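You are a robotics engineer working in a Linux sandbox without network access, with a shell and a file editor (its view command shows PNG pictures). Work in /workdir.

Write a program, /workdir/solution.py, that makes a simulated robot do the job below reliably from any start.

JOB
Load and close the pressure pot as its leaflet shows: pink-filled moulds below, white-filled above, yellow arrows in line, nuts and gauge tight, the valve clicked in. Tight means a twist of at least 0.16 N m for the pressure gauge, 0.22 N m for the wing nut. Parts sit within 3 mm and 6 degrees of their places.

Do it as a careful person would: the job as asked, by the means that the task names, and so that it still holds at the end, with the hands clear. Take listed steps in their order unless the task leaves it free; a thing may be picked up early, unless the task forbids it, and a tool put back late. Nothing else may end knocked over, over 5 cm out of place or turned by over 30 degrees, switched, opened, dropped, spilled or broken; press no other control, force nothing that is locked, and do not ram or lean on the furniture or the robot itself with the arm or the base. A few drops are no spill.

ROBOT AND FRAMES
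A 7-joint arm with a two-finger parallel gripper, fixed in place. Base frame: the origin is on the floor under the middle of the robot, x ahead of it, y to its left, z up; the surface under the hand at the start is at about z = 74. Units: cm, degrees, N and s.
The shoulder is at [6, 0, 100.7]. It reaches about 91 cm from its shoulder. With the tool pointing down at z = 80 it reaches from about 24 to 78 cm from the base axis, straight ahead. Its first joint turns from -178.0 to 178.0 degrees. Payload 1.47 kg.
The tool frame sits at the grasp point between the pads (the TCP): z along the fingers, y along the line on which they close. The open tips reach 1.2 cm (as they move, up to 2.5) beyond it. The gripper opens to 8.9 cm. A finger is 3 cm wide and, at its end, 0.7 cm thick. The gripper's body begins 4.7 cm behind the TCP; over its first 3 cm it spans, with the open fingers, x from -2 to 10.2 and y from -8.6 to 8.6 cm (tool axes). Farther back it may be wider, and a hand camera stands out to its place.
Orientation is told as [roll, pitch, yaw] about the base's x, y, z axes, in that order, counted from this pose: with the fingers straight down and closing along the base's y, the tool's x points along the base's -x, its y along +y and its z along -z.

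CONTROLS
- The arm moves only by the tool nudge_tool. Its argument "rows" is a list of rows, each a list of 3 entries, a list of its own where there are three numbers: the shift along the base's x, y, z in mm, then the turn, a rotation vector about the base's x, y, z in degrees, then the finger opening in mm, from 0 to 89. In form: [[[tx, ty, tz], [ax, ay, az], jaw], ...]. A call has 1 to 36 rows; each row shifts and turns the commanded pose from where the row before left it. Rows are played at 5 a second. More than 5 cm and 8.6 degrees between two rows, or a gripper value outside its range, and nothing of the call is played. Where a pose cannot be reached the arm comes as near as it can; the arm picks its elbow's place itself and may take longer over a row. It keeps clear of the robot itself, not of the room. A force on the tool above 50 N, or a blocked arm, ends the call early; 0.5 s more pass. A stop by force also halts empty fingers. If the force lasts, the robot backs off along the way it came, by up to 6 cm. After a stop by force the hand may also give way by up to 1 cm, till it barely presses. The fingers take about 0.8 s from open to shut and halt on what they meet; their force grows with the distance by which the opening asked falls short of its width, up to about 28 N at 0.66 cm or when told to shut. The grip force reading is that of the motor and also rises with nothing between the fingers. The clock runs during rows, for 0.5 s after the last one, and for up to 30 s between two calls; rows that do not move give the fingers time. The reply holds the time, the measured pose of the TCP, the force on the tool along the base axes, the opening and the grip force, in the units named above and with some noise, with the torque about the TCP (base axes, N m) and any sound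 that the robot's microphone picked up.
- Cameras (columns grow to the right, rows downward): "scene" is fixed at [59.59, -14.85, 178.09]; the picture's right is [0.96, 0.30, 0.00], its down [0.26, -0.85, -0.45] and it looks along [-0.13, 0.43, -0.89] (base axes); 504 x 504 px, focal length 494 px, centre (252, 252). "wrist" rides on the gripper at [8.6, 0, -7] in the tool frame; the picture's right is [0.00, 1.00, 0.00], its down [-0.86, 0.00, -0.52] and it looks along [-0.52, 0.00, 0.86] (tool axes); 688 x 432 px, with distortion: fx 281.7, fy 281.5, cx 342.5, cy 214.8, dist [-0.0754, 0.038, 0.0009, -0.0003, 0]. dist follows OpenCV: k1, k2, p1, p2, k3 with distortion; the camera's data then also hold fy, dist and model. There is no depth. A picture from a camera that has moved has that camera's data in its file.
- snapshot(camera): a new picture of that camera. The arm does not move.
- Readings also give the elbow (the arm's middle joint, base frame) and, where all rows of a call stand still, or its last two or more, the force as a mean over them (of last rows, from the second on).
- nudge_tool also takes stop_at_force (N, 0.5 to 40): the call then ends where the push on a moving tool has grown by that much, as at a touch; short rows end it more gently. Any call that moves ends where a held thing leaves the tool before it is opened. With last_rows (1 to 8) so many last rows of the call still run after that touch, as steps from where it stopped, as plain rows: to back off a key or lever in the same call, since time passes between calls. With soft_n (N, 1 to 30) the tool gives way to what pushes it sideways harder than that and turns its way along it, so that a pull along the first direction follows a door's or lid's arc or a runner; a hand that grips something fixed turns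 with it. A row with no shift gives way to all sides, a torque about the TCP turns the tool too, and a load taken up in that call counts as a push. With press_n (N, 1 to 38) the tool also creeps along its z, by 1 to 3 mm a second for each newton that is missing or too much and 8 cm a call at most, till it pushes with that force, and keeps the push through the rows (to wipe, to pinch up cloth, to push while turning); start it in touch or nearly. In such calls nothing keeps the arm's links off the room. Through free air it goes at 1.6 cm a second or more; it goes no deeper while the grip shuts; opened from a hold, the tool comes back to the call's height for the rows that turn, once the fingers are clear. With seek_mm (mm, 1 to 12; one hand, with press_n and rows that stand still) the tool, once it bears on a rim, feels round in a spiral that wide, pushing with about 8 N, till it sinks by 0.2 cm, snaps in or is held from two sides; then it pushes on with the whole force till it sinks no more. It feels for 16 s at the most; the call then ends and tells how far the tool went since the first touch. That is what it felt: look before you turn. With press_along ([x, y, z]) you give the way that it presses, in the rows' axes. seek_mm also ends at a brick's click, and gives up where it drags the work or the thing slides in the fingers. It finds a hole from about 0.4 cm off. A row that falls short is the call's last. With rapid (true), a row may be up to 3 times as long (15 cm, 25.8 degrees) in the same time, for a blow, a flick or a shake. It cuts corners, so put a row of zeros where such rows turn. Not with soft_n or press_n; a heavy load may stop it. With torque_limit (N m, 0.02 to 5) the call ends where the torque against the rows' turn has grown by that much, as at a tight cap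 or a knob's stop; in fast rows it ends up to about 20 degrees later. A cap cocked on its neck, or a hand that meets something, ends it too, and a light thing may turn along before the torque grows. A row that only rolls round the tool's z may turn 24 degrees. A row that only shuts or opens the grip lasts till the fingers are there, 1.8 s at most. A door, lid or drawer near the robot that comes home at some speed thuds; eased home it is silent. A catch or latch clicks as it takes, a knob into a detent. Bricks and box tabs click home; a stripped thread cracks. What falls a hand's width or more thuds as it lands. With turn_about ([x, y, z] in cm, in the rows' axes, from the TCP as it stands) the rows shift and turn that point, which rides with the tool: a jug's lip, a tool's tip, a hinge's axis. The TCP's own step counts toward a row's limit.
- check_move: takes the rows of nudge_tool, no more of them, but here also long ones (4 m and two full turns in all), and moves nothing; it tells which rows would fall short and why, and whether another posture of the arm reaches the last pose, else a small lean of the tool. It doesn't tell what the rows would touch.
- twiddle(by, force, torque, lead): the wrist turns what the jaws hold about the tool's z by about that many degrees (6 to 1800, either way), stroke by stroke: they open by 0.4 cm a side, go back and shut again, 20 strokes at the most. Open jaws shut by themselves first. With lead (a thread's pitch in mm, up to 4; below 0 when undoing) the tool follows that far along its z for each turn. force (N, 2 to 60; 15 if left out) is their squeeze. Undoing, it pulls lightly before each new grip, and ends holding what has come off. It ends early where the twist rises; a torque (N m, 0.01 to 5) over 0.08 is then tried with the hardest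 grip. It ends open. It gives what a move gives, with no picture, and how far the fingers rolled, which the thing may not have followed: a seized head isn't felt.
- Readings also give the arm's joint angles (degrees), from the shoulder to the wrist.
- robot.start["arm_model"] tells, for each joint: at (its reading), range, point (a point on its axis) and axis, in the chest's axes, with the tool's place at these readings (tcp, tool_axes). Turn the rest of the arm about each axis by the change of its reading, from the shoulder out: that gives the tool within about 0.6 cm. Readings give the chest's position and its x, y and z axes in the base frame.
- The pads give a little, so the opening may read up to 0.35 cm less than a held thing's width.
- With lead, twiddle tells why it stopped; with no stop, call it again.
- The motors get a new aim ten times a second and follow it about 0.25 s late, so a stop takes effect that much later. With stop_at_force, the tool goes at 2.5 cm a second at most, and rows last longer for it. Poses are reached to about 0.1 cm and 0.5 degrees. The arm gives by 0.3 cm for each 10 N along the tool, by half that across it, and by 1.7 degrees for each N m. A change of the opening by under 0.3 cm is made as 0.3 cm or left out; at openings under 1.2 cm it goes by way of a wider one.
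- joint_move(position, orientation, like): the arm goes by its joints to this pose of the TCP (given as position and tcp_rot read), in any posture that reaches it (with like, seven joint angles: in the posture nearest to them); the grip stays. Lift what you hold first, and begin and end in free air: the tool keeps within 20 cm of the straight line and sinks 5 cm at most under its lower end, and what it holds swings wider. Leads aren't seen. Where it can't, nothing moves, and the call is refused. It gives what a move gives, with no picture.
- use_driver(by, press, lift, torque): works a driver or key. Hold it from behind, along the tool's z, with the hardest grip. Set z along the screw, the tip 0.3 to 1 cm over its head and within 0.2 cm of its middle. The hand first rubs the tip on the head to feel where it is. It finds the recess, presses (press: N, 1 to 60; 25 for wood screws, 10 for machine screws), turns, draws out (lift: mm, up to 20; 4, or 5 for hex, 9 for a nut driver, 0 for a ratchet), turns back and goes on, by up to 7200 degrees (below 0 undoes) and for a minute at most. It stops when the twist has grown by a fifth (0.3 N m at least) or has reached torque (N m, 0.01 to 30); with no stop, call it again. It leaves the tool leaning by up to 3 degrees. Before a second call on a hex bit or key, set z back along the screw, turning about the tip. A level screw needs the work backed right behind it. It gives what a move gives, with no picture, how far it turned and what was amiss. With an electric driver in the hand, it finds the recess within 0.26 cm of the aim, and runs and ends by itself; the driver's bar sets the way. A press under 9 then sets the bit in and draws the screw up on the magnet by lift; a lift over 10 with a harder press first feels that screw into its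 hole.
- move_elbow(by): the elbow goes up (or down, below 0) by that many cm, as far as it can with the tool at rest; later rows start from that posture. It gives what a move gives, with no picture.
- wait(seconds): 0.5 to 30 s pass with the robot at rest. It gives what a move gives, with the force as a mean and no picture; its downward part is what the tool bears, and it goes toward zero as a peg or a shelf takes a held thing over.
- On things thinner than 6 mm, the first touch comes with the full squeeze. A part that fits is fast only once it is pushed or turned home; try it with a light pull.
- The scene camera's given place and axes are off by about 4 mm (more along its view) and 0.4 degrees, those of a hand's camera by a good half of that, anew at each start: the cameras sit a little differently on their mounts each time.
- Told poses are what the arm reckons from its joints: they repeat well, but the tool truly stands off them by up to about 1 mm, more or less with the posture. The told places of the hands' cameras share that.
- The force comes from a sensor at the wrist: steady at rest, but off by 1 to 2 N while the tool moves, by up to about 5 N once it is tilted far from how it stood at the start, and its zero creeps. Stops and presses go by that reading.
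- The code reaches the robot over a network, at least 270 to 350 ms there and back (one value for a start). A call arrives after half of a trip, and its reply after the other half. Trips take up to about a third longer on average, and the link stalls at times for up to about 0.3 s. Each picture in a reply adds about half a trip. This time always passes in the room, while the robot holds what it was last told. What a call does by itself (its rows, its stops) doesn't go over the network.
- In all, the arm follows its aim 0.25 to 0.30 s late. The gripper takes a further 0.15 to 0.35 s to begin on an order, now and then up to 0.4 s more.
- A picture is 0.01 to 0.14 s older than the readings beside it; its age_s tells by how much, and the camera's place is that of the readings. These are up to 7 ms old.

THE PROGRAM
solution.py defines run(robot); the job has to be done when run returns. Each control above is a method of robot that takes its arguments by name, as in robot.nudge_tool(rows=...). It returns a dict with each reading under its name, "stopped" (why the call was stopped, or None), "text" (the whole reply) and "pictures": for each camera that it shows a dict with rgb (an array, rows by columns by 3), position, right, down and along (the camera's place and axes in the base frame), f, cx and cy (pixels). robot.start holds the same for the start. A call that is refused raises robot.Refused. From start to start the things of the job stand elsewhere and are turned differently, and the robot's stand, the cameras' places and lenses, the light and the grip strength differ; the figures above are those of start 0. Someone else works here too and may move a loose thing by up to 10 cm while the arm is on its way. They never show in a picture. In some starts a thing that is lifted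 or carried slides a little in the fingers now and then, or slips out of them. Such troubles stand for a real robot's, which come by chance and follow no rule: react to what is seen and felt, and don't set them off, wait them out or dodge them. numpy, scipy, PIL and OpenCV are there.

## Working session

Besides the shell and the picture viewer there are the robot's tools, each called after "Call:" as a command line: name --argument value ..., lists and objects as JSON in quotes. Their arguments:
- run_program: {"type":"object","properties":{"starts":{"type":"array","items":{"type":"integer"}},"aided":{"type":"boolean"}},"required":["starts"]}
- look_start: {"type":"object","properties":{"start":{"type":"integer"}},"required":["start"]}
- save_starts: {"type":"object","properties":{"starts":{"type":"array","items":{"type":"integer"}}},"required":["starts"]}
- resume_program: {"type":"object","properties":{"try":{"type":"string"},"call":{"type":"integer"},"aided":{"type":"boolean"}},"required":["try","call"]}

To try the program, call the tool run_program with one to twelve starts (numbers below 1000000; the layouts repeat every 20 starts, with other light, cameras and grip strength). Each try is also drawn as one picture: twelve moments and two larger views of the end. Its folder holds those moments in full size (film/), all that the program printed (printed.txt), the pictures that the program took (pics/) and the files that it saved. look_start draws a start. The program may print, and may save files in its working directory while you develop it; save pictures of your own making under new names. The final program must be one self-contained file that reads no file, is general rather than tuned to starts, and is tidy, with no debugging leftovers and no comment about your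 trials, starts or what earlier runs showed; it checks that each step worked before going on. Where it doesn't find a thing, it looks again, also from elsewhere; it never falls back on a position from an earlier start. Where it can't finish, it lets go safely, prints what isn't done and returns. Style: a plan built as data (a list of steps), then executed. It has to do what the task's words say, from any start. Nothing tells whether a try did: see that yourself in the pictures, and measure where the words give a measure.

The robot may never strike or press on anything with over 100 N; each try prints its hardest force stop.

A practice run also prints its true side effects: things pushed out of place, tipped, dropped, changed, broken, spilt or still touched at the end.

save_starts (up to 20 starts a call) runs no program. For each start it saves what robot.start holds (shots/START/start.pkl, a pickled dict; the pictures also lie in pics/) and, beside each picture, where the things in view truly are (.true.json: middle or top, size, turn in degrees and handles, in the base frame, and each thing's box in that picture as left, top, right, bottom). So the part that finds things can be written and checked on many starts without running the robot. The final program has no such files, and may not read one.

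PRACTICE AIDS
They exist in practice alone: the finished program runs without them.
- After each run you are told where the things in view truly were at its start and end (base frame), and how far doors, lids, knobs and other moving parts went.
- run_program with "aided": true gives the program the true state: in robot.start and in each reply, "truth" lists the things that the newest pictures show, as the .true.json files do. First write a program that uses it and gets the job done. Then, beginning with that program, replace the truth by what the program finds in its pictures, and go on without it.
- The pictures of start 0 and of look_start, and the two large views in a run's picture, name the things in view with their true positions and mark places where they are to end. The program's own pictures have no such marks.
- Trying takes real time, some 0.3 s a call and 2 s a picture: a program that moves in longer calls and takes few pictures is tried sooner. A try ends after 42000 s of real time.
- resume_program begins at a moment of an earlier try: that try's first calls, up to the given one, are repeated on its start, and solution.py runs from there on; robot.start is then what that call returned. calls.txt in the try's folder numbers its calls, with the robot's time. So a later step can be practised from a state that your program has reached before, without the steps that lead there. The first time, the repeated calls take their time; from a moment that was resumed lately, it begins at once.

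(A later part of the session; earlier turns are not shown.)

```bash
cd /workdir && cat src/3_parts.py src/4_arm.py
```

```text
# ---------------------------------------------------------------- the parts

Grip = namedtuple('Grip', 'pose width opening squeeze cost final')
"""A way to hold a part: the tool's pose in the part's frame, the jaws' openings, and whether it serves to fit it."""

Thread = namedtuple('Thread', 'pitch free most')
"""A thread's pitch, and the degrees that it surely turns freely and at the most."""

UPRIGHT = np.eye(4)
ALL_ROUND = range(0, 360, 15)


def pinches(point, width, opening, yaws, tilts, reach, rest=UPRIGHT, squeeze=0.0, cost=0.0, final=True, offset=0.0):
    """Grips from above on a resting part, with the fingertips `reach` lower than the pinched point.

    At yaw 0 the jaws close along y; a tilt above 0 leans the hand so that its camera comes on top.
    """
    grips = []
    for yaw, tilt in zip(*grid(yaws, tilts)):
        sine, cosine = abs(np.sin(np.radians(tilt))), np.cos(np.radians(tilt))
        depth = min(reach / (sine + cosine), PAD_HALF)
        on_pad = shift(np.sign(tilt) * (PAD_HALF - depth) + offset, 0, depth - tip_reach(width))
        pose = inverse(rest) @ shift(*point) @ turn(Z, yaw) @ turn(Y, tilt) @ HAND_DOWN @ on_pad
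        grips.append(Grip(pose, width, opening, squeeze, cost + abs(tilt) / (60 if tilt > 0 else 40), final))
    return grips


def wall_pinches(radius, height, width, opening, reach):
    grips = pinches((0, radius, height), width, opening, (0, 180), (0, 20, 40), reach)
    return [grip._replace(pose=turn(Z, yaw) @ grip.pose, final=grip.cost < 0.5) for yaw in ALL_ROUND for grip in grips]


class Kind:
    """A kind of thing. Its origin is the middle of its underside as assembled, with z up.

    `rests` are the ways in which it may lie on the table, `tumbles` those that only a fall leads to, and `stages`
    those in which it can be put down. `period` is the turn about z after which it is the same again (0: any).
    """

    def __init__(self, name, solids, grips=(), period=360, rests=(UPRIGHT,), stages=None, thread=None, tumbles=()):
        self.name, self.solids, self.grips, self.period, self.thread = name, solids, grips, period, thread
        self.rests, self.lies, self.stages = rests, rests + tumbles, stages or rests + tumbles
        self.skin = skin_of(solids, 0.15)
        self.rough_skin = skin_of(solids, 0.7)
        self.middle = (self.skin.min(0) + self.skin.max(0)) / 2
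        self.radius = length(self.skin - self.middle).max()
        self.small = self.radius < 3.5


STUDS = [(5.8, 7.8), (-5.8, -7.8), (-5.8, 7.8), (5.8, -7.8)]
PLATE_TOP, DISC_TOP, STUD_TOP, SHELF_TOP, LID_TOP, PORT_TOP = 1.05, 1.72, 10.8, 3.0, 0.5, 1.95
TRAY_X, PORT_Y, VALVE_HEIGHT = 3.3, 4.6, 3.85
LEGS = [(x, y) for x in (1.6, -1.6) for y in (5.7, -5.7)]


def tray_rims(z):
    return [Solid(oval(2.36, 4.56, x), z, z + 0.3, 'black', 'dark', oval(2.1, 4.3, x)) for x in (TRAY_X, -TRAY_X)]


def lying(height, angle=90):
    return shift(z=height) @ turn(X, angle)


BASE = Kind(
    'base',
    [Solid(rectangle(-8, 9.2, 9.2), 0, PLATE_TOP, 'blue', 'blue', flat=True),
     Solid(arrow(7.76, 9.17), PLATE_TOP, PLATE_TOP + 0.02, 'yellow', 'yellow'),
     Solid(circle(6.9), PLATE_TOP, DISC_TOP, 'grey')] + tray_rims(DISC_TOP)
    + [Solid(circle(0.74, x, y), DISC_TOP, DISC_TOP + 0.3, 'black', 'dark', circle(0.44, x, y)) for x, y in LEGS]
    + [Solid(circle(0.4, x, y), PLATE_TOP, STUD_TOP) for x, y in STUDS])
FILLS = (1.9, -1.9)
ACROSS = dict(width=3.85, opening=4.7, yaws=(90, 270), squeeze=3.45)
MOULD_ON_SIDE, MOULD_OVERTURNED = shift(z=1.88) @ turn(Y, 90), shift(z=1.52) @ turn(Y, 180)


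def mould_solids(bottom):
    return ([Solid(oval(1.88, 4.11, power=3.55), bottom, 1.52, 'magenta', 'magenta')]
            + [Solid(side * egg(1.55, 1.35, 0.09, 1.9), 1.53, 1.56, 'fill', 'green') for side in (1, -1)])


MOULD_IN_TRAY = Kind('mould', mould_solids(0.35))
MOULD = Kind(
    'mould', mould_solids(0),
    [grip for y in (0, 2.5, -2.5) for grip in pinches((0, y, 1.1), tilts=(0, 15, 30), reach=0.6, cost=abs(y) / 5, **ACROSS)]
    + pinches((0, 0, 1.0), tilts=(-25, 30, 45), reach=0.8, final=False, **ACROSS)
    + [grip for rest in (UPRIGHT, MOULD_OVERTURNED)
       for grip in pinches((0, 0, 1.0), 8.25, WIDE_OPEN, (0, 180), (0, 20, 40, 52, 60), 0.8, rest, 7.8, 2, False)],
    180, tumbles=(MOULD_ON_SIDE, MOULD_OVERTURNED))
SHELF = Kind(
    'shelf',
    [Solid(circle(6.6), SHELF_TOP - 0.3, SHELF_TOP, 'white', 'blue', flat=True),
     Solid(circle(0.62), SHELF_TOP, 5.7, 'black', 'dark')] + tray_rims(SHELF_TOP)
    + [Solid(circle(0.35, x, y), 0, SHELF_TOP - 0.3) for x, y in LEGS],
    pinches((0, 0, 4.9), 1.25, 3.0, ALL_ROUND, (0, 15, 30), 1.2), 180)
BARREL = Kind(
    'barrel', [Solid(circle(7.6), 0, 7.5, 'glass', 'glass', circle(7.0))], wall_pinches(7.25, 6.6, 0.72, 2.2, 1.0), 0)
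SEAL = Kind(
    'seal', [Solid(circle(8.2), 0, 1.08, 'red', 'red', circle(6.88), flat=True)], wall_pinches(7.5, 0.7, 1.42, 2.8, 0.55), 0)
LID = Kind(
    'lid',
    [Solid(rectangle(-8, 8, 9.2), 0, LID_TOP, 'blue', 'blue', flat=True),
     Solid(arrow(6.52, 7.93), LID_TOP, LID_TOP + 0.02, 'yellow', 'yellow'),
     Solid(circle(1.18), LID_TOP, 2.8, 'black', 'yellow')]
    + [Solid(circle(0.9, 0, y), LID_TOP, PORT_TOP, 'brass', 'yellow', circle(0.38, 0, y), True) for y in (PORT_Y, -PORT_Y)]
    + [Solid(circle(0.48, x, y), LID_TOP - 0.02, LID_TOP, None, 'yellow') for x, y in STUDS],
    pinches((0, 0, 2.0), 2.37, 3.8, ALL_ROUND, (0, 15, 30), 1.2))
WING = np.array([(0.71, 0.23), (1.72, 0.78), (1.88, 1.87), (1.74, 2.1), (1.5, 2.18), (1.0, 2.17), (0.71, 1.33)])
NUT_FLAT, NUT_PROPPED, VALVE_FLAT, GAUGE_FLAT = lying(0.8), lying(1.25, 120), lying(1.1), lying(2.1)
NUT = Kind(
    'wing nut',
    [Solid(circle(0.8), 0, 1.2, 'steel', 'shiny', circle(0.42))]
    + [Solid(WING, -0.195, 0.195, 'steel', 'shiny', frame=turn(Z, yaw) @ turn(X, 90)) for yaw in (0, 180)],
    pinches((0, 0, 0.8), 1.6, 3.0, (0, 180), (0,), 0.55) + pinches((0, 0, 0.8), 1.6, 3.0, (0, 180), (15, 30), 0.6)
    + pinches((0, -1.85, 0.8), 3.8, 5.0, (90, 270), (-25, 0, 20, 35, 48), 0.67, NUT_FLAT, final=False)
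    + pinches((0, -1.95, 0.8), 3.8, 5.0, (90,), (60,), 0.67, NUT_FLAT, final=False)
    + pinches((0, -1.72, 0.8), 3.8, 5.0, (270,), (62,), 0.67, NUT_FLAT, final=False)
    + pinches((0, -1.1, 0.8), 2.2, 3.6, (0, 180), (0,), 0.67, NUT_FLAT, cost=0.7, final=False)
    + pinches((0, -1.65, 0.36), 3.8, 5.0, (90, 270), (-20, 0, 20), 0.23, NUT_PROPPED, cost=1.5, final=False),
    180, (UPRIGHT, NUT_FLAT, NUT_PROPPED), (UPRIGHT, NUT_FLAT), Thread(0.125, 1900, 3600))
VALVE = Kind(
    'valve',
    [Solid(circle(0.35), 0, 1.05, 'brass', 'yellow'), Solid(circle(0.86), 1.05, 2.3, 'brass', 'yellow'),
     Solid(circle(1.08), 2.3, VALVE_HEIGHT, 'red', 'red')],
    pinches((0, -3.05, 1.1), 2.17, 3.6, (90, 270), (52, 58), 0.95, VALVE_FLAT)
    + pinches((0, -3.05, 1.1), 2.17, 3.6, (90, 270), (45,), 0.95, VALVE_FLAT, cost=1)
    + pinches((0, -3.05, 1.1), 2.17, 3.6, (90, 270), (-30, -15, 0, 15, 30), 0.95, VALVE_FLAT, final=False)
    + pinches((0, -1.95, 1.1), 3.9, 5.1, (0, 180), (0, 20, 35, 50), 0.95, VALVE_FLAT, cost=0.7, final=False),
    0, (VALVE_FLAT,))
GAUGE = Kind(
    'gauge',
    [Solid(circle(0.35), 0, 0.9, None, 'yellow'), Solid(circle(0.65), 0.9, 1.8, 'brass'),
     Solid(circle(2.1), 1.8, 3.68, 'black', 'dark'), Solid(circle(1.86), 3.68, 3.7, 'white', 'light')],
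    pinches((0, 0, 2.9), 4.12, 5.4, ALL_ROUND, (0, 15, 30, 45), 1.0)
    + pinches((0, -2.75, 2.1), 4.12, 5.4, (90, 270), (-30, -15, 0, 15, 30, 45, 58), 1.1, GAUGE_FLAT, cost=0.3),
    0, (UPRIGHT, GAUGE_FLAT), (GAUGE_FLAT,), Thread(0.1, 800, 2200))
BLOCK = Kind('drilled block', [Solid(rectangle(-6, 6, 2.5), 0, 1.8, 'wood', 'wood')], period=180)
LEAFLET = Kind('leaflet', [Solid(rectangle(0, 30, 21), 0, 0.04, 'white', 'paper', frame=turn(Y, -62))])


class Seat:
    """A part's place in the pot, told from the part in the seat `support`.

    `depth` is how far the part goes down between close neighbours, `lean` how far it may lean there,
    and `any_yaw` lets it be turned any way.
    """

    def __init__(self, kind, support, place, depth, lean=3, any_yaw=False, pink=False):
        self.kind, self.support, self.place, self.depth = kind, support, shift(*place), depth
        self.lean, self.period, self.pink = lean, 0 if any_yaw else kind.period, pink


BASE_SEAT = Seat(BASE, None, (0, 0, 0), 0)
LOWER_TRAYS = [Seat(MOULD, BASE_SEAT, (x, 0, DISC_TOP), 0.3, 8, pink=True) for x in (-TRAY_X, TRAY_X)]
SHELF_SEAT = Seat(SHELF, BASE_SEAT, (0, 0, DISC_TOP), 0.3)
UPPER_TRAYS = [Seat(MOULD, SHELF_SEAT, (x, 0, SHELF_TOP), 0.3, 8) for x in (-TRAY_X, TRAY_X)]
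BARREL_SEAT = Seat(BARREL, BASE_SEAT, (0, 0, 1.15), 5.2)
SEAL_SEAT = Seat(SEAL, BASE_SEAT, (0, 0, 7.95), 0.7)
LID_SEAT = Seat(LID, BASE_SEAT, (0, 0, 9.12), 1.7)
NUT_SEATS = [Seat(NUT, LID_SEAT, (x, y, 1.36), 0.35, 10, any_yaw=True) for x, y in STUDS]
VALVE_PORT = Seat(VALVE, LID_SEAT, (0, PORT_Y, 1.36), 0.6, 17)
VALVE_HOME = Seat(VALVE, LID_SEAT, (0, PORT_Y, 0.88), 1.1, 5)
GAUGE_PORT = Seat(GAUGE, LID_SEAT, (0, -PORT_Y, 1.45), 0.5, 10)


class Thing:
    """One thing on the table. `seat` is set once it sits in the pot, `fallen` while it may not lie flat on the table."""

    def __init__(self, kind, pose=None):
        self.kind, self.pose, self.seat, self.fallen = kind, pose, None, False
        self.pinkness = self.turned = 0.0

    @property
    def middle(self):
        return carry(self.pose, self.kind.middle[None])[0]

    @property
    def lowest(self):
        return carry(self.pose, self.kind.skin)[:, 2].min()

    @property
    def at_rest(self):
        return self.lowest < TABLE + 0.35 and any(abs(self.pose[2, 2] - rest[2, 2]) < 0.1 for rest in self.kind.rests)

    @property
    def pink(self):
        return self.pinkness > 0.25


# ---------------------------------------------------------------- the arm

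class Chain:
    """Kinematics of the arm. The third joint is held, which keeps the elbow up."""

    def __init__(self, start):
        model = start['arm_model']
        chest = shift(*start['chest position'])
        chest[:3, :3] = Rotation.from_matrix(np.transpose(start['chest axes'])).as_matrix()
        self.tool = shift(*model['tcp'])
        self.tool[:3, :3] = Rotation.from_matrix(np.transpose(model['tool_axes'])).as_matrix()
        self.tool = chest @ self.tool
        self.at, self.limits = np.array(model['at']), np.array(model['range'])
        self.points = carry(chest, np.array(model['point']))
        self.axes = unit(np.array(model['axis']) @ chest[:3, :3].T)
        self.shoulder = self.points[0]
        bends = np.tile(self.at, (180, 1))
        bends[:, 3] = np.linspace(*self.limits[3], 180)
        self.limits[3, 0] = bends[length(self.forward(bends)[1][:, 5] - self.shoulder).argmax(), 3]

    def forward(self, joints):
        """Tool poses, joint places and joint axes for each row of joint angles."""
        angles = np.radians(joints - self.at)[..., None, None]
        cross = np.cross(np.eye(3), self.axes[:, None])
        steps = np.tile(np.eye(4), joints.shape + (1, 1))
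        steps[..., :3, :3] = np.eye(3) + np.sin(angles) * cross + (1 - np.cos(angles)) * (cross @ cross)
        steps[..., :3, 3] = self.points - (steps[..., :3, :3] @ self.points[..., None])[..., 0]
        for joint in range(1, 7):
            steps[:, joint] = steps[:, joint - 1] @ steps[:, joint]
        places = (steps[..., :3, :3] @ self.points[..., None])[..., 0] + place_of(steps)
        return steps[:, 6] @ self.tool, places, (steps[..., :3, :3] @ self.axes[..., None])[..., 0]

    def first_guess(self, poses):
        joints = np.tile([0.0, 20, 0, 80, 0, 60, 0], (len(poses), 1))
        joints[:, 0] = heading(place_of(poses) - 24.7 * poses[:, :3, 2] - self.shoulder)
        tool = self.forward(joints)[0]
        swing = unit(np.cross(poses[:, :3, 2], tool[:, :3, 2])) * angle_between(poses[:, :3, 2], tool[:, :3, 2])[:, None]
        joints[:, 6] = heading((inverse(tool) @ spin(swing) @ poses)[:, :3, 0])
        return joints

    def solve(self, poses, near=None):
        """Joint angles for tool poses, and the degrees that each posture has to spare (below 0: out of reach)."""
        joints = self.first_guess(poses) if near is None else np.tile(near, (len(poses), 1)).astype(float)
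        miss = np.zeros(len(poses))
        busy = np.arange(len(poses))
        for _ in range(40):
            tool, places, axes = self.forward(joints[busy])
            twist = rotation_vector(poses[busy, :3, :3] @ np.swapaxes(tool[:, :3, :3], 1, 2))
            error = np.c_[place_of(poses[busy]) - place_of(tool), 20 * np.radians(twist)]
            slopes = np.concatenate([np.cross(axes, place_of(tool)[:, None] - places), 20 * axes], 2)
            slopes[:, 2] = 0
            gram = np.swapaxes(slopes, 1, 2) @ slopes + 0.5 * np.eye(6)
            step = np.degrees(slopes @ np.linalg.solve(gram, error[..., None]))[..., 0]
            joints[busy] += step * np.minimum(1, 20 / (np.abs(step).max(1, keepdims=True) + 1e-9))
            joints[:, 3] = np.maximum(joints[:, 3], self.limits[3, 0] + 3)
            miss[busy] = length(error)
            busy = busy[miss[busy] > 0.01]
            if not len(busy):
                break
        if near is None:
            joints[:, 6] = wrapped(joints[:, 6])
        spare = np.minimum(joints - self.limits[:, 0], self.limits[:, 1] - joints).min(1)
        return joints, np.where(miss < 0.05, spare, -1.0)


class Arm:
    """The robot's controls. Keeps the commanded pose (`aim`) beside the measured one (`pose`)."""

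    def __init__(self, robot):
        self.robot = robot
        self.chain = Chain(robot.start)
        self.jaw, self.lost_hold = WIDE_OPEN, False
        self.read(robot.start)
        self.aim = self.pose

    def read(self, reply):
        self.pose = shift(*reply['position'])
        self.pose[:3, :3] = Rotation.from_euler('xyz', reply['tcp_rot'], degrees=True).as_matrix() @ HAND_DOWN[:3, :3]
        self.joints = np.array(reply['joint angles'], float)
        self.force, self.torque = np.array(reply['ft_force']), np.array(reply['ft_torque'])
        self.width = reply['grip_width']
        self.stopped = reply.get('stopped')
        self.text = reply.get('text', '')
        self.lost_hold = self.lost_hold or 'left the tool' in self.text

    def follow(self, poses, **options):
        """Goes through the poses, one row each. True if no stop came on the way."""
        for first in range(0, len(poses), 36):
            part = np.array(poses[first:first + 36])
            before = np.concatenate([[self.aim], part[:-1]])
            shifts, turns = 10 * (place_of(part) - place_of(before)), rotation_vector(part @ inverse(before))
            rows = [[s.round(4).tolist(), t.round(5).tolist(), 10 * float(self.jaw)] for s, t in zip(shifts, turns)]
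            self.read(self.robot.nudge_tool(rows=rows, **options))
            self.aim = self.pose if self.stopped or 'press_n' in options else part[-1]
            if self.stopped:
                return False
        return True

    def steps_to(self, start, goal, step=3.0):
        turning = length(rotation_vector(goal @ inverse(start)))
        return between(start, goal, int(max(apart(start, goal) / step, turning / 7)) + 1)

    def go(self, goal, step=3.0, **options):
        return self.follow(self.steps_to(self.aim, goal, step), **options)

    def close_in(self, goal, step=3.0, **options):
        """Like `go`, but makes up for what the measured pose lacks of the commanded one."""
        return self.go(goal @ inverse(self.pose) @ self.aim, step, **options)

    def push_down(self, goal, force):
        """Pushes down toward the goal step by step, making up for how the arm gives sideways.

        Ends there, at the force, or once a part that has clicked bears firmly, and then eases off.
        """
        for _ in range(25):
            x, y, z = place_of(goal - self.pose)
            if self.force[2] > force or z > 0 or not self.go(shift(x, y, -0.22) @ self.aim):
                break
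            if 'snap' in self.text:
                force = min(force, self.force[2] + 7)
        self.go(self.pose, 1.0)

    def swing(self, goal, joints):
        """Goes to the goal by the joints. True if no stop came on the way."""
        angles = Rotation.from_matrix((goal @ HAND_DOWN)[:3, :3]).as_euler('xyz', degrees=True)
        self.read(self.robot.joint_move(position=place_of(goal).tolist(), orientation=angles.tolist(),
                                        like=joints.tolist()))
        self.aim = self.pose if self.stopped else goal
        return not self.stopped

    def set_jaw(self, opening):
        self.jaw = float(np.clip(opening, 0, WIDE_OPEN))
        self.follow([self.aim])
        self.lost_hold = False

    def rest(self, seconds=0.5):
        self.read(self.robot.wait(seconds=seconds))

    def picture(self, camera='wrist'):
        return self.robot.snapshot(camera=camera)['pictures'][camera]
```

```bash
cd /workdir && cat src/5_vision.py
```

```text
# ---------------------------------------------------------------- seeing

# Each colour as (low, high, softness) of log red/green, log blue/green and log brightness, counted from the table's.
COLOURS = {
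    'table': ((-0.008, 0.015, 0.012), (-0.025, 0.02, 0.025), (-0.9, 0.5, 0.2)),
    'steel': ((-0.09, -0.03, 0.02), (0.085, 0.19, 0.03), (-0.9, 0.7, 0.2)),
    'glass': ((-0.08, -0.028, 0.01), (-0.02, 0.045, 0.015), (-0.5, 0.5, 0.2)),
    'white': ((-0.09, 0.0, 0.03), (0.08, 0.2, 0.03), (-0.1, 1.0, 0.15)),
    'grey': ((-0.11, -0.04, 0.04), (0.1, 0.2, 0.04), (-0.6, 0.6, 0.2)),
    'black': ((-0.2, 0.05, 0.06), (0.0, 0.3, 0.08), (-4.0, -0.8, 0.3)),
    'blue': ((-0.6, -0.2, 0.05), (0.38, 0.8, 0.08), (-1.5, 0.4, 0.2)),
    'magenta': ((0.4, 1.4, 0.15), (0.6, 1.6, 0.15), (-1.6, 0.4, 0.2)),
    'fill': ((-0.08, 0.36, 0.06), (0.08, 0.36, 0.05), (-0.3, 1.0, 0.2)),
    'pink': ((0.17, 0.4, 0.06), (0.18, 0.36, 0.06), (-0.4, 0.6, 0.2)),
    'red': ((0.5, 1.4, 0.15), (-0.2, 0.12, 0.08), (-1.6, 0.3, 0.2)),
    'yellow': ((0.0, 0.18, 0.08), (-1.5, -0.4, 0.15), (-0.6, 0.5, 0.2)),
    'brass': ((0.0, 0.3, 0.1), (-1.3, -0.35, 0.12), (-1.6, 0.5, 0.2)),
    'wood': ((0.14, 0.24, 0.03), (-0.32, -0.15, 0.04), (-1.1, 0.0, 0.2)),
}
# Each edge channel as weights of red, green and blue, scaled so that a clear edge is a step of about 1.
# Shiny metal may be lighter or darker than its surroundings, so any step in either of two channels counts there.
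CHANNELS = {
    'blue': [(-3, 0, 3)], 'yellow': [(1.5, 1.5, -3)], 'magenta': [(1.5, -3, 1.5)], 'green': [(-1, 2, -1)],
    'red': [(3, -3, 0)], 'dark': [(-1, -1, -1)], 'light': [(1, 1, 1)], 'paper': [(-10, 0, 10)],
    'glass': [(-30, 25, 5)], 'wood': [(5, 0, -5)], 'shiny': [(0.8, 0.8, 0.8), (-7, 0, 7)],
}


def tones(rgb):
    level = np.log(cv2.GaussianBlur(rgb.astype(np.float32), (0, 0), 0.9) + 8)
    return np.dstack([level[..., 0] - level[..., 1], level[..., 2] - level[..., 1], np.log(np.exp(level).mean(2))])


def table_tone(pictures):
    """The commonest bright colour in the pictures, which is the table's."""
    pixels = np.vstack([tones(picture['rgb'])[:260:2, ::2].reshape(-1, 3) for picture in pictures])
    pixels = pixels[pixels[:, 2] > np.median(pixels[:, 2]) - 0.5]
    counts, reds, blues = np.histogram2d(pixels[:, 0], pixels[:, 1], 200, [(-0.4, 0.6), (-0.7, 0.3)])
    red, blue = np.unravel_index(cv2.GaussianBlur(counts, (0, 0), 1.5).argmax(), counts.shape)
    return np.median(pixels[length(pixels[:, :2] - [reds[red], blues[blue]]) < 0.025], 0)


class Eye:
    """What is learnt about the wrist camera: the table's colour in it, and how far it sits off its told place."""

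    def __init__(self, pictures):
        self.table_tone = table_tone(pictures)
        tint = np.exp([self.table_tone[0], 0, self.table_tone[1]])
        self.table_rgb = (tint / tint.mean() * np.exp(self.table_tone[2]) - 8).astype(np.float32)
        self.mount = np.eye(4)


class View:
    """One picture of the wrist camera."""

    def __init__(self, picture, eye, opening):
        self.picture, self.eye, self.cache = picture, eye, {}
        self.told = shift(*picture['position'])
        axes = np.transpose([picture['right'], picture['down'], picture['along']])
        self.told[:3, :3] = Rotation.from_matrix(axes).as_matrix()
        self.tones = tones(picture['rgb']) - eye.table_tone
        self.open = np.pad(np.ones(np.subtract(self.tones.shape[:2], 6), np.float32), 3)
        self.hide(finger_solids(opening) + BODY[:1], inverse(CAMERA @ eye.mount))

    @property
    def camera(self):
        return self.told @ self.eye.mount

    def pixels(self, local):
        """Where points given in the camera's axes show in the picture."""
        lens = self.picture
        k1, k2, p1, p2, k3 = lens['dist']
        depth = np.maximum(local[..., 2], 0.01)
        x, y = np.clip(local[..., 0] / depth, -3, 3), np.clip(local[..., 1] / depth, -3, 3)
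        r = x * x + y * y
        gain = 1 + r * (k1 + r * (k2 + r * k3))
        return np.stack([lens['cx'] + lens['f'] * (x * gain + 2 * p1 * x * y + p2 * (r + 2 * x * x)),
                         lens['cy'] + lens['fy'] * (y * gain + 2 * p2 * x * y + p1 * (r + 2 * y * y))], -1)

    def project(self, points):
        return self.pixels(carry(inverse(self.camera), points))

    def hide(self, solids, pose):
        """Leaves out the pixels that the solids cover; the pose is given in the camera's axes."""
        covered = np.zeros(self.open.shape, np.uint8)
        for piece in (piece for solid in solids if solid.colour != 'glass' for piece in solid.convex_pieces()):
            corners = self.pixels(carry(pose, piece))
            cv2.fillConvexPoly(covered, cv2.convexHull(np.clip(corners, -2000, 2000).astype(np.int32)), 1)
        self.open = self.open * (1 - cv2.dilate(covered, np.ones((5, 5))))

    def without(self, things):
        view = copy(self)
        for thing in things:
            view.hide(thing.kind.solids, inverse(self.camera) @ thing.pose)
        return view

    def remember(self, key, layer):
        """Keeps a layer made from the picture, with the last few others."""
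        self.cache[key] = layer
        if len(self.cache) > 7:
            del self.cache[next(iter(self.cache))]

    def likeness(self, colour):
        if colour not in self.cache:
            low, high, softness = np.float32(COLOURS[colour]).T
            excess = np.maximum(np.maximum(low - self.tones, self.tones - high), 0) / softness
            self.remember(colour, np.exp(-0.5 * np.einsum('ijk,ijk->ij', excess, excess)).astype(np.float32))
        return self.cache[colour]

    def share(self, colour, points):
        """How well the points have the colour; None if most of them are hidden."""
        at = self.project(points).T[::-1]
        shown = map_coordinates(self.open, at, order=0)
        return None if shown.mean() < 0.5 else np.average(map_coordinates(self.likeness(colour), at, order=1), weights=shown)

    def steps(self, name, lines):
        """The steps of a channel along bundles of lines in the picture, each across 2.5 pixels."""
        if (name,) not in self.cache:
            layers = [self.picture['rgb'] / self.eye.table_rgb @ np.float32(weights) for weights in CHANNELS[name]]
            self.remember((name,), [cv2.GaussianBlur(layer, (0, 0), 1.5 if name == 'glass' else 0.7) for layer in layers])
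        profiles = np.array([map_coordinates(layer, np.moveaxis(lines, -1, 0)[::-1], order=1, mode='nearest').mean(2)
                             for layer in self.cache[name,]])
        steps = profiles[..., :-10] - profiles[..., 10:]
        return steps[0] if len(steps) == 1 else np.linalg.norm(steps, axis=0)


@lru_cache(None)
def top_marks(kind, rest):
    """What a resting thing shows from above: for each colour, the points that have it."""
    cell = 0.1 if kind.radius < 5 else 0.2
    solids = [solid for solid in kind.solids if solid.colour]
    skins = [carry(kind.lies[rest] @ shift(*-kind.middle * [1, 1, 0]), solid.skin(0.7 * cell)) for solid in solids]
    points, owner = np.vstack(skins), np.repeat(np.arange(len(skins)), [len(skin) for skin in skins])
    order = np.argsort(points[:, 2], kind='stable')
    half = int((np.abs(points[:, :2]).max() + 2) / cell)
    rows, columns = np.transpose(np.round(points[order, :2] / cell).astype(int) + half)
    top, height = np.full((2 * half + 1,) * 2, -1), np.zeros((2 * half + 1,) * 2)
    top[rows, columns], height[rows, columns] = owner[order], points[order, 2]
    gap, nearest = distance_transform_edt(~binary_fill_holes(top >= 0), cell, return_indices=True)
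    names = np.where(top >= 0, np.array([solid.colour for solid in solids])[top], '')
    names = np.where((gap > 0.2) & (gap < 0.7 + kind.radius / 15), 'table', names)
    height = height[tuple(nearest)]
    spots = np.dstack([(np.indices(top.shape).transpose(1, 2, 0) - half) * cell, height])
    return {name: spots[(names == name) & (height < 8)] for name in np.unique(names) if name}


class TopMap:
    """Several views laid over each other as a map seen from above, for any colour and height."""

    def __init__(self, views, low, high, cell):
        self.views, self.low, self.cell = views, np.array(low[:2], float), cell
        self.spots = np.stack(np.meshgrid(*[np.arange(a, b, cell) for a, b in zip(low[:2], high[:2])], indexing='ij'), -1)
        self.pixels, self.layers = {}, {}

    def layer(self, colour, height):
        if height not in self.pixels:
            points = np.dstack([self.spots, np.full(self.spots.shape[:2], TABLE + height)])
            self.pixels[height] = [view.project(points.reshape(-1, 3)).reshape(self.spots.shape).astype(np.float32)
                                   for view in self.views]
        if (colour, height) not in self.layers:
            pairs = list(zip(self.views, self.pixels[height]))
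            seen = sum(cv2.remap(view.open, at, None, cv2.INTER_LINEAR) for view, at in pairs)
            alike = sum(cv2.remap(view.likeness(colour) * view.open, at, None, cv2.INTER_LINEAR) for view, at in pairs)
            self.layers[colour, height] = (alike + 0.002) / (seen + 0.01)
        return self.layers[colour, height]

    def share(self, colour, points):
        """For each spot of the map, how well the points have the colour if they are put there."""
        half = int(np.abs(points[:, :2]).max() / self.cell) + 1
        index = np.round(points[:, :2] / self.cell).astype(int) + half
        spacing = 0.4 if np.ptp(points[:, 2]) < 3 else 2.0
        levels = np.round(points[:, 2] / spacing) * spacing
        total = 0
        for level in np.unique(levels):
            kernel = np.zeros((2 * half + 1,) * 2, np.float32)
            np.add.at(kernel, tuple(index[levels == level].T), 1 / len(points))
            total = total + cv2.filter2D(self.layer(colour, round(level, 1)), -1, kernel, borderType=cv2.BORDER_CONSTANT)
        return total

    def search(self, kind, rest, count=1, floor=0.0, yaws=None):
        """The best places for a kind of thing in one of its rests, `floor` over the table, as (score, pose)."""
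        lie = kind.lies[rest]
        if yaws is None:
            period = kind.period if lie[2, 2] > 0.9 else 360
            yaws = np.linspace(0, period, int(period / np.clip(150 * self.cell / kind.radius, 3, 15)) + 1, endpoint=False)
        moves = shift(z=floor) @ turn(Z, yaws)
        best, choice = np.zeros(self.spots.shape[:2], np.float32), np.zeros(self.spots.shape[:2], int)
        for index, move in enumerate(moves):
            shares = [self.share(colour, carry(move, points)) for colour, points in top_marks(kind, rest).items()
                      if colour != 'table' or floor == 0]
            score = np.exp(np.mean(np.log(np.maximum(shares, 0) + 0.01), 0))
            choice[score > best], best = index, np.maximum(best, score)
        found = []
        for _ in range(count):
            spot = np.unravel_index(best.argmax(), best.shape)
            pose = shift(*self.spots[spot], TABLE) @ moves[choice[spot]] @ lie @ shift(*-kind.middle * [1, 1, 0])
            found.append((float(best[spot]), pose))
            best[length(self.spots - self.spots[spot]) < 2.5 + kind.radius / 4] = 0
        return found


@lru_cache(None)
def aspects(kind):
    """What a kind shows from all round: the directions, its colours, and for each direction
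    points (from its middle), their colours and the area in view."""
    chance = np.random.default_rng(0)
    turns = Rotation.random(400, random_state=0).as_matrix()
    solids = [solid for solid in kind.solids if solid.colour]
    colours, cell = sorted({solid.colour for solid in solids}), kind.radius / 20
    skins = [solid.skin(0.7 * cell) - kind.middle for solid in solids]
    points = np.vstack(skins)
    colour = np.repeat([colours.index(solid.colour) for solid in solids], [len(skin) for skin in skins])
    picks, areas = [], []
    for axes in turns:
        across, up, depth = (points @ axes).T
        order = np.argsort(-depth - 1.5 * cell * (np.bincount(colour)[colour] < len(points) / 4))
        shown = order[np.unique(np.round(across / cell)[order] + 100 * np.round(up / cell)[order], return_index=True)[1]]
        weights = 1 / np.sqrt(np.bincount(colour[shown])[colour[shown]] + 10)
        picks.append(chance.choice(shown, 64, len(shown) < 64, weights / weights.sum()))
        areas.append(len(shown))
    return turns[:, :, 2], colours, points[np.array(picks)], colour[np.array(picks)], areas / np.mean(areas)


def colour_layers(kind, view, blur):
    """For each of a kind's colours, how much each pixel speaks for it or against it. Glass shows over the bare table only."""
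    against = view.likeness('table') if kind is BARREL else 0.3
    return np.array([cv2.GaussianBlur((view.likeness(colour) - against) * view.open, (0, 0), blur) for colour in aspects(kind)[1]])


def colour_match(kind, poses, views, layers):
    """How well each pose of a kind's middle explains the views by its colours."""
    directions, _, points, colours, areas = aspects(kind)
    matches = []
    for view, layer in zip(views, layers):
        relative = inverse(view.camera) @ poses
        aspect = ((-place_of(relative)[:, None] @ relative[:, :3, :3])[:, 0] @ directions.T).argmax(1)
        columns, rows = np.moveaxis(view.pixels(carry(relative, points[aspect])) + 0.5, -1, 0).astype(int)
        alike = layer[colours[aspect], np.clip(rows, 0, layer.shape[1] - 1), np.clip(columns, 0, layer.shape[2] - 1)]
        matches.append(alike.mean(1) * np.sqrt(areas[aspect] * 25 / length(place_of(relative))))
    return np.mean(matches, 0) + np.min(matches, 0)


def search_askew(kind, views, middle, span):
    """The likeliest poses of a thing that may lie any way round and on top of others.

    A swarm of random poses climbs toward those that put the kind's colours right in all views.
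    """
    chance, count, steepest = np.random.default_rng(0), 30000, 95 if kind.radius > 5 else 180
    angles = chance.uniform(0, (360, steepest, 360), (count, 3))
    places = chance.uniform(np.r_[middle[:2] - span, TABLE], np.r_[middle[:2] + span, TABLE + 13], (count, 3))
    poses = shift(*places.T) @ turn(Z, angles[:, 0]) @ turn(X, angles[:, 1]) @ turn(Z, angles[:, 2])
    for keep, spread in ((400, 1.0), (200, 0.7), (100, 0.45), (50, 0.3), (24, 0.2), (12, 0.1)):
        layers = [colour_layers(kind, view, spread * (3 + kind.radius / 2)) for view in views]

        def scores(poses):
            possible = (angle_between(poses[:, :3, 2], Z) <= steepest) & (poses[:, 2, 3] > TABLE)
            matches = [colour_match(kind, batch, views, layers) for batch in np.array_split(poses, len(poses) // 2000 + 1)]
            return np.where(possible, np.concatenate(matches), -9)

        poses = poses[np.argsort(-scores(poses))[:keep]]
        for _ in range(5):
            steps = spread * chance.normal(size=(3200 // keep, keep, 6)) * chance.random((3200 // keep, keep, 1))
            steps[0] = 0
            tried = shift(*np.moveaxis(steps[..., :3], -1, 0) * (0.4 + kind.radius / 6)) @ poses @ spin(40 * steps[..., 3:])
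            poses = tried[scores(tried.reshape(-1, 4, 4)).reshape(-1, keep).argmax(0), np.arange(keep)]
    return poses @ shift(*-kind.middle)


Fit = namedtuple('Fit', 'pose support samples')
Edges = namedtuple('Edges', 'points tangents face_a face_b outward channel')


def solid_edges(solid, spacing):
    """Groups of (points, tangent, one face's normal, the other's, outward direction) along a solid's edges."""
    for line, sign in ((solid.outline, 1), (solid.hole, -1)):
        if line is None:
            continue
        normals = np.c_[sign * outward_normals(line), np.zeros(len(line))]
        flat, side = along_outline(line, spacing)
        top, bottom = (np.c_[flat, np.full(len(flat), z)] for z in (solid.z1, solid.z0))
        wall, run = normals[side], np.cross(Z, normals[side])
        if solid.flat or solid.edge == 'shiny':
            yield top, run, Z, 0 * Z, wall
        if solid.edge == 'shiny':
            yield bottom, run, -Z, 0 * Z, wall
        elif sign < 0 and not solid.flat:
            yield top, run, -wall, 0 * Z, wall
            yield bottom, run, wall, 0 * Z, wall
        if sign > 0 and not solid.flat:
            yield top, run, Z, wall, wall + Z
            yield bottom, run, -Z, wall, wall - Z
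            before = np.roll(normals, 1, 0)
            for z in np.arange(solid.z0 + 0.15, solid.z1 - 0.1, spacing):
                yield np.c_[line, np.full(len(line), z)], Z, before, normals, before + normals


@lru_cache(None)
def edges_of(kind):
    """Samples of a kind's edges. One shows as an outline where just one of its two faces looks at the camera."""
    pieces = []
    for solid in (solid for solid in kind.solids if solid.edge):
        for points, *directions in solid_edges(solid, min(0.6, kind.radius / 12)):
            directions = [np.broadcast_to(d, points.shape) @ solid.frame[:3, :3].T for d in directions]
            points = carry(solid.frame, points)
            bare = np.ones(len(points), bool)
            for other in (other for other in kind.solids if other is not solid and other.colour == solid.colour):
                beside = carry(inverse(other.frame), points + 0.08 * unit(directions[-1]))
                bare &= ~(other.covers(beside[:, :2]) & (beside[:, 2] > other.z0) & (beside[:, 2] < other.z1))
            pieces.append([field[bare] for field in (points, *directions, np.full(len(points), solid.edge))])
    return Edges(*map(np.concatenate, zip(*pieces)))


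def trace_edges(kind, pose, view, reach):
    """Looks for each outline sample within `reach` pixels of where the pose puts it.

    Gives the samples, where they were found, the normals of the search and the steps in brightness.
    """
    edges = edges_of(kind)
    camera = place_of(inverse(pose) @ view.camera)
    sight = camera - edges.points
    shown = np.flatnonzero((np.sum(sight * edges.face_a, 1) > 0) != (np.sum(sight * edges.face_b, 1) > 0))
    for solid in (solid for solid in kind.solids if solid.colour and not solid.ring and solid.z1 - solid.z0 > 0.25):
        shown = shown[~solid.blocks(edges.points[shown], camera)]
    at = view.project(carry(pose, edges.points[shown]))
    free = map_coordinates(view.open, at.T[::-1], order=0) > 0
    shown, at = shown[free], at[free]
    along = unit(view.project(carry(pose, edges.points[shown] + 0.01 * edges.tangents[shown])) - at)
    normals = along[:, ::-1] * [1, -1]
    normals *= np.sign(np.sum((view.project(carry(pose, edges.points[shown] + 0.01 * edges.outward[shown])) - at) * normals, 1))[:, None]
    offsets = np.arange(-reach - 1.5, reach + 1.51, 0.25)
    lines = at[:, None, None] + offsets[:, None, None] * normals[:, None, None] + np.array([-1.2, 0, 1.2])[:, None] * along[:, None, None]
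    offsets = offsets[5:-5]
    steps = np.zeros((len(shown), len(offsets)))
    for name in np.unique(edges.channel[shown]):
        steps[edges.channel[shown] == name] = view.steps(name, lines[edges.channel[shown] == name])
    peak = (steps * (1 - 0.3 * (offsets / reach) ** 2)).argmax(1) if len(shown) else np.zeros(0, int)
    near = np.exp(-0.5 * ((offsets - offsets[peak, None]) / 1.0) ** 2) * np.maximum(steps, 1e-6) ** 4
    found = at + (near @ offsets / near.sum(1))[:, None] * normals
    strength = np.where((peak > 0) & (peak < len(offsets) - 1), steps[np.arange(len(shown)), peak], 0)
    return edges.points[shown], found, normals, np.clip((strength - 0.1) / 0.3, 0, 1)


ON_TABLE = (1.0, 1.0, 0.0, 0.0, 0.0, 10.0)
FREE = (1.0, 1.0, 1.0, 8.0, 8.0, 10.0)
MOUNT_PLAY = (0.3, 0.3, 0.3, 0.3, 0.3, 0.3)


def fit_resting(kind, pose, views, scale=1.0, **options):
    """Fits a thing that rests on a level surface. A nut that lies flat may have rolled, which is left out of its pose."""
    play = scale * np.array(ON_TABLE)
    if kind is not NUT:
        return fit_edges(kind, pose, views, play, **options)
    flat = abs(pose[2, 2]) < 0.2
    pivot = shift(*carry(pose, kind.middle[None])[0]) @ turn(Z, heading(pose[:3, 2]))
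    starts = [pivot @ turn(Z, yaw * scale) @ inverse(pivot) @ pose @ turn(Z, roll)
              for yaw, roll in zip(*grid((0, -12, 12), (0, -17, 17) if flat else (0,)))]
    best = max((fit_edges(kind, start, views, play + [0, 0, 0, 4 * flat, 0, 0], pivot, **options) for start in starts),
               key=lambda fit: fit.support)
    return best._replace(pose=best.pose @ turn(Z, -wrapped(heading(best.pose[2, 1::-1]), 180))) if flat else best


def fit_edges(kind, pose, views, play=ON_TABLE, pivot=None, reaches=(7, 4, 2.5, 2), calibrate=False):
    """Moves the pose till the kind's outlines lie on those in the views.

    `play` tells how far it may shift and turn along the axes of `pivot`; with `calibrate` the camera's mount
    is fitted too. Gives the pose, the share of the outline that the views confirm, and the samples in view.
    """
    pivot = shift(*carry(pose, kind.middle[None])[0]) if pivot is None else pivot
    eye, start = views[0].eye, inverse(pivot) @ pose
    scales = np.r_[play, MOUNT_PLAY if calibrate else ()]
    values = np.zeros(len(scales))

    def apply(values):
        if calibrate:
            eye.mount = small_move(values[6:] * scales[6:])
        return pivot @ small_move(values[:6] * scales[:6]) @ start

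    def misses(values, traces):
        pose = apply(values)
        return np.concatenate([np.sum((view.project(carry(pose, points)) - found) * normals, 1)
                               for view, (points, found, normals, _) in zip(views, traces)])

    for reach in reaches:
        traces = [trace_edges(kind, apply(values), view, reach) for view in views]
        trust = np.concatenate([trace[3] for trace in traces])
        if len(trust) < 8:
            return Fit(pose, 0.0, 0)
        now = misses(values, traces)
        slopes = np.transpose([misses(values + 0.01 * probe, traces) - now for probe in np.eye(len(values))]) / 0.01
        change = np.zeros(len(values))
        for spread in np.geomspace(reach / 2, max(reach / 6, 0.5), 6):
            weights = trust / (1 + ((now + slopes @ change) / spread) ** 2)
            change = -np.linalg.solve((slopes.T * weights) @ slopes + 2 * np.eye(len(values)), (slopes.T * weights) @ now + 2 * values)
        values = values + change
    support = np.mean(trust * (np.abs(misses(values, traces)) < 1.2))
    return Fit(apply(values), float(support), len(trust))
```

```bash
cd /workdir && cat src/6_room.py src/7_planner.py
```

```text
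# ---------------------------------------------------------------- free space

class Relief:
    """The heights of the known things over the table, widened by several margins."""

    CELL, STEP = 0.2, 0.125
    CORNER, SIZE = np.array([-50.0, -90.0]), (900, 1100)
    MARGINS = (0.0, 0.3, 0.7, 1.5, 3.0)

    def __init__(self, things):
        heights = np.zeros(self.SIZE, np.uint8)
        for thing in things:
            points = carry(thing.pose, thing.kind.skin)
            levels = np.clip(np.round((points[:, 2] - TABLE) / self.STEP), 1, 220).astype(np.uint8)
            np.maximum.at(heights, self.cells(points), levels)
        self.layers = []
        for margin in self.MARGINS:
            size = 2 * int(np.ceil(margin / self.CELL)) + 1
            wide = cv2.dilate(heights, cv2.getStructuringElement(cv2.MORPH_ELLIPSE, (size, size)))
            self.layers.append(np.where(wide > 0, wide + np.uint8(margin / self.STEP), 0))

    def cells(self, points):
        index = ((points[..., :2] - self.CORNER) / self.CELL).astype(np.int32)
        return np.clip(index[..., 0], 0, self.SIZE[0] - 1), np.clip(index[..., 1], 0, self.SIZE[1] - 1)

    def height(self, points):
        """The height of the highest thing under the points."""
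        return TABLE + self.STEP * self.layers[0][self.cells(points)].max()

    def margin(self, points):
        """The widest margin that each set of points (n, m, 3) keeps; -1 where it would touch."""
        result = np.full(len(points), -1.0)
        cells, levels = self.cells(points), (points[..., 2] - TABLE) / self.STEP
        for margin, layer in zip(self.MARGINS, self.layers):
            result[np.all(levels > layer[cells] + 0.7, 1)] = margin
        return result


BALL = np.vstack([[0, 0, -1.0], np.c_[circle(0.7)[::3], np.full(8, -0.7)], np.c_[circle(1.0)[::2], np.zeros(12)]])


def link_points(chain, joints):
    """Points under the wrist and the forearm."""
    places = chain.forward(joints)[1]
    centres = np.stack([places[:, 6], places[:, 5], (places[:, 5] * 2 + places[:, 3]) / 3], 1)
    return (centres[:, :, None] + 5.5 * BALL).reshape(len(joints), -1, 3)


class Mover:
    """Moves the hand through the free space over the table."""

    def __init__(self, arm):
        self.arm, self.chain = arm, arm.chain

    def rate(self, poses, hand, relief):
        """The margin that the arm keeps at each pose, its joint angles there and their degrees to spare."""
        joints, spare = self.chain.solve(poses)
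        margin = np.full(len(poses), -1.0)
        for batch in np.array_split(np.flatnonzero(spare > 8), len(poses) // 400 + 1):
            if len(batch):
                points = np.concatenate([carry(poses[batch], hand), link_points(self.chain, joints[batch])], 1)
                margin[batch] = relief.margin(points)
        return margin, joints, spare

    def ascents(self, pose, joints, heights):
        """For each height, a pose over this one that the arm reaches (drawn in if need be), or None."""
        level, pull = grid(heights, [0, 3, 6, 10, 15])
        inward = unit((self.chain.shoulder - place_of(pose)) * [1, 1, 0])
        poses = shift(pull * inward[0], pull * inward[1], np.maximum(level - pose[2, 3], 0)) @ pose
        solved, spare = self.chain.solve(poses, joints)
        good = (spare > 3).reshape(len(heights), -1)
        first = np.arange(len(heights)) * good.shape[1] + good.argmax(1)
        return [(poses[i], solved[i]) if ok else None for i, ok in zip(first, good.any(1))]

    def way_up(self, pose, top):
        """Poses from a low pose to one over it, straight up at first."""
        knee = raised(pose, min(top[2, 3] - pose[2, 3], 3.0))
        legs = [self.arm.steps_to(a, b, 2.0) for a, b in ((pose, knee), (knee, top)) if apart(a, b) > 0.01]
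        return np.concatenate([[pose]] + legs)

    def route(self, goal, relief, body):
        """The lowest way up, across by the joints, and down on which the points `body` keep well clear."""
        joints, spare = self.chain.solve(goal[None])
        if spare[0] < 0:
            raise Trouble('the place is out of reach')
        heights, best = TABLE + np.arange(8, 40, 2.0), None
        for up, down in zip(self.ascents(self.arm.aim, self.arm.joints, heights), self.ascents(goal, joints[0], heights)):
            if up is None or down is None:
                continue
            rise, fall = self.way_up(self.arm.aim, up[0]), self.way_up(goal, down[0])
            path = np.linspace(up[1], down[1], int(np.abs(up[1] - down[1]).max() / 2) + 8)
            points = np.concatenate([carry(self.chain.forward(path)[0], body), link_points(self.chain, path)], 1)
            margin = min(relief.margin(points).min(), (points[..., 2].min() - TABLE) / 5)
            slanted = [pose for way in (rise, fall) for pose in way if length(place_of(pose - way[0])[:2]) > 0.1]
            if slanted:
                margin = min(margin, 2 * relief.margin(carry(np.array(slanted), body)).min())
            if best is None or margin > best[0]:
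                best = margin, rise[1:], path, fall[-2::-1]
            if margin >= 1.5:
                break
        if best is None or best[0] < 0.3:
            raise Trouble('there is no free way for the arm')
        return best[1:]

    def cross(self, path):
        """Follows a straight line in the joints, in pieces on which the tool stays near its chord. True if no stop came."""
        poses = self.chain.forward(path)[0]
        places, half = place_of(poses), len(path) // 2
        bulge = length(places - np.linspace(places[0], places[-1], len(path))).max()
        if bulge < 16 and places[:, 2].min() > places[[0, -1], 2].min() - 3:
            try:
                return self.arm.swing(poses[-1], path[-1])
            except self.arm.robot.Refused:
                if half < 6:
                    raise
        return self.cross(path[:half + 1]) and self.cross(path[half:])

    def travel(self, goal, relief, opening=None, load=None):
        """Takes the hand to the goal: empty, with the jaws going to `opening`, or with the points `load` in it."""
        arm = self.arm
        body = hand_skin(round(arm.width, 1) if opening is None else max(opening, arm.jaw))
        rise, path, fall = self.route(goal, relief, body if load is None else np.vstack([body, load]))
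        done = arm.follow(rise)
        if done and opening is not None and opening > arm.jaw:
            arm.set_jaw(opening)
        done = done and self.cross(path)
        if done and opening is not None and opening < arm.jaw:
            arm.set_jaw(opening)
        if not (done and arm.follow(fall, stop_at_force=12)):
            raise Trouble(arm.stopped)

    def viewpoint(self, target, distance, relief, slant=0, side=0):
        """A free pose from which the wrist camera sees the target, about `slant` degrees off the vertical
        and turned about `side` degrees from the outward direction."""
        outward = heading(target - self.chain.shoulder)
        yaw, lean, scale = grid(np.arange(-150, 151, 15), [-30, -15, 0, 15, 30], [1, 1.2, 1.5])
        poses = turn(Z, outward + 180 + yaw) @ turn(Y, 31 - lean) @ HAND_DOWN
        cameras = poses @ CAMERA
        poses[:, :3, 3] = target - cameras[:, :3, 2] * distance * scale[:, None] - place_of(cameras)
        margin, _, spare = self.rate(poses, hand_skin(WIDE_OPEN), relief)
        cost = np.abs(yaw - side) / 60 + np.abs(lean - slant) / 20 + 4 * (scale - 1) + 10 / np.maximum(spare, 1)
        cost[(margin < 3) | (poses[:, 2, 3] < TABLE + 5)] = np.inf
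        if not np.isfinite(cost.min()):
            raise Trouble('there is no place to look from')
        return poses[cost.argmin()]


# ---------------------------------------------------------------- choosing grips

Carry = namedtuple('Carry', 'cost grip goal final')
CARRY_COST = 3.0


class Planner:
    """Finds how to bring a part to its seat: at once, or by putting it down and taking it anew.

    `shunned` holds the tool's poses at which a grip has failed.
    """

    def __init__(self, mover):
        self.mover = mover
        self.shunned = []

    def grip_costs(self, grips, poses, relief):
        """The cost of each grip (columns) on a part at each pose (rows); infinite where it can't be done."""
        tools = poses[:, None] @ np.array([grip.pose for grip in grips])
        usable = (tools[..., 2, 2] < -0.42) & (np.abs(tools[..., 2, 1]) < 0.3)
        costs = np.full(usable.shape, np.inf)
        openings = np.array([grip.opening for grip in grips])
        for opening in np.unique(openings):
            chosen = usable & (openings == opening)
            if chosen.any():
                margin, joints, spare = self.mover.rate(tools[chosen], hand_skin(opening), relief)
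                tight = np.interp(margin, Relief.MARGINS, (3.0, 1.0, 0.3, 0.0, 0.0))
                awkward = 12 / np.maximum(spare, 1) + np.abs(joints[:, 4]) / 120
                costs[chosen] = np.where(margin < 0, np.inf, tight + awkward)
        tilt, slant = angle_between(tools[..., :3, 2], -Z), angle_between(place_of(tools @ CAMERA - tools), Z)
        costs += np.maximum(tilt - 45, 0) / 15 + np.maximum(slant - 70, 0) / 15
        for failed in self.shunned:
            costs += 2 * ((apart(tools, failed) < 1) & (angle_between(tools[..., :3, 0], failed[:3, 0]) < 10))
        return costs

    def free_spots(self, kind, relief, table):
        """A few roomy spots on the table, well within reach."""
        points = np.c_[tuple(grid(np.arange(-20, 80, 2.0), np.arange(-60, 80, 2.0)))]
        reach = length(points - self.mover.chain.shoulder[:2])
        depth = np.array([cv2.pointPolygonTest(table, point.tolist(), True) for point in points])
        low, tall = (cv2.distanceTransform((relief.layers[0] * relief.STEP <= height).astype(np.uint8), cv2.DIST_L2, 3)
                     [relief.cells(points)] * relief.CELL for height in (0, 4))
        worth = np.minimum(low, 9) + np.minimum(tall, 20) / 2 + np.minimum(depth, 10) - np.abs(reach - 52) / 3
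        worth[(low < kind.radius + 1) | (depth < kind.radius * 0.7)] = -np.inf
        spots = []
        while len(spots) < 3 and np.isfinite(worth.max()):
            spots.append(points[worth.argmax()])
            worth[length(points - spots[-1]) < 7] = -np.inf
        return spots

    def relocation(self, thing, relief, table):
        """A carry that only brings a thing to a roomy spot, lying as it does, if need be in a rough grip."""
        kind, middle = thing.kind, thing.middle
        lie = shift(-middle[0], -middle[1], -thing.lowest) @ thing.pose
        grips = list(kind.grips)
        if kind.small:
            grips += pinches((0, 0, 1.1), 0.0, round(2 * kind.radius + 0.7, 1), ALL_ROUND, (0, 20, 35, 50, 62), 0.95, lie,
                             cost=3, final=False)
        stages = [shift(*spot, TABLE) @ turn(Z, np.arange(0, 360, 20)) @ lie for spot in self.free_spots(kind, relief, table)]
        if not stages:
            raise Trouble('there is no room on the table')
        stages = np.concatenate(stages)
        costs = (self.grip_costs(grips, thing.pose[None], relief) + self.grip_costs(grips, stages, relief)
                 + [grip.cost for grip in grips])
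        goal, grip = np.unravel_index(costs.argmin(), costs.shape)
        if not np.isfinite(costs[goal, grip]):
            raise Trouble(f'there is no way to take hold of the {kind.name}')
        return Carry(costs[goal, grip], grips[grip], stages[goal], False)

    def next_carry(self, thing, seats, relief, table):
        """The first carry of the cheapest way from where the thing lies to one of the poses `seats`.

        What lies askew is first laid flat, and a larger part is never tipped farther than it lies.
        """
        kind = thing.kind
        own = np.array([grip.cost for grip in kind.grips]) + CARRY_COST
        here = self.grip_costs(kind.grips, thing.pose[None], relief)[0] + own
        seated = self.grip_costs(kind.grips, seats, relief) + [0 if grip.final else np.inf for grip in kind.grips]
        direct = here + seated + 4 * CARRY_COST * (thing.fallen and thing.pose[2, 2] < 0.97)
        options = [(direct, seats, True)]
        spots = self.free_spots(kind, relief, table) if direct.min() > 3 * CARRY_COST else []
        if spots:
            rests = [rest for rest in kind.stages if kind.small or rest[2, 2] > thing.pose[2, 2] - 0.5]
            stages = np.concatenate([shift(*spot, TABLE) @ turn(Z, np.arange(0, 360, 20)) @ rest @ shift(*-kind.middle * [1, 1, 0])
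                                     for spot in spots for rest in rests])
            staged = self.grip_costs(kind.grips, stages, relief)
            to_go = (staged + own + seated.min(0)).min(1)
            for _ in range(2):
                to_go = np.minimum(to_go, (staged + own + (staged + to_go[:, None]).min(0)).min(1))
            options.append((here + staged + to_go[:, None], stages, False))
        costs, goals, final = min(options, key=lambda option: option[0].min())
        goal, grip = np.unravel_index(costs.argmin(), costs.shape)
        if not np.isfinite(costs[goal, grip]):
            return self.relocation(thing, relief, table)
        return Carry(costs[goal, grip], kind.grips[grip], goals[goal], final)
```

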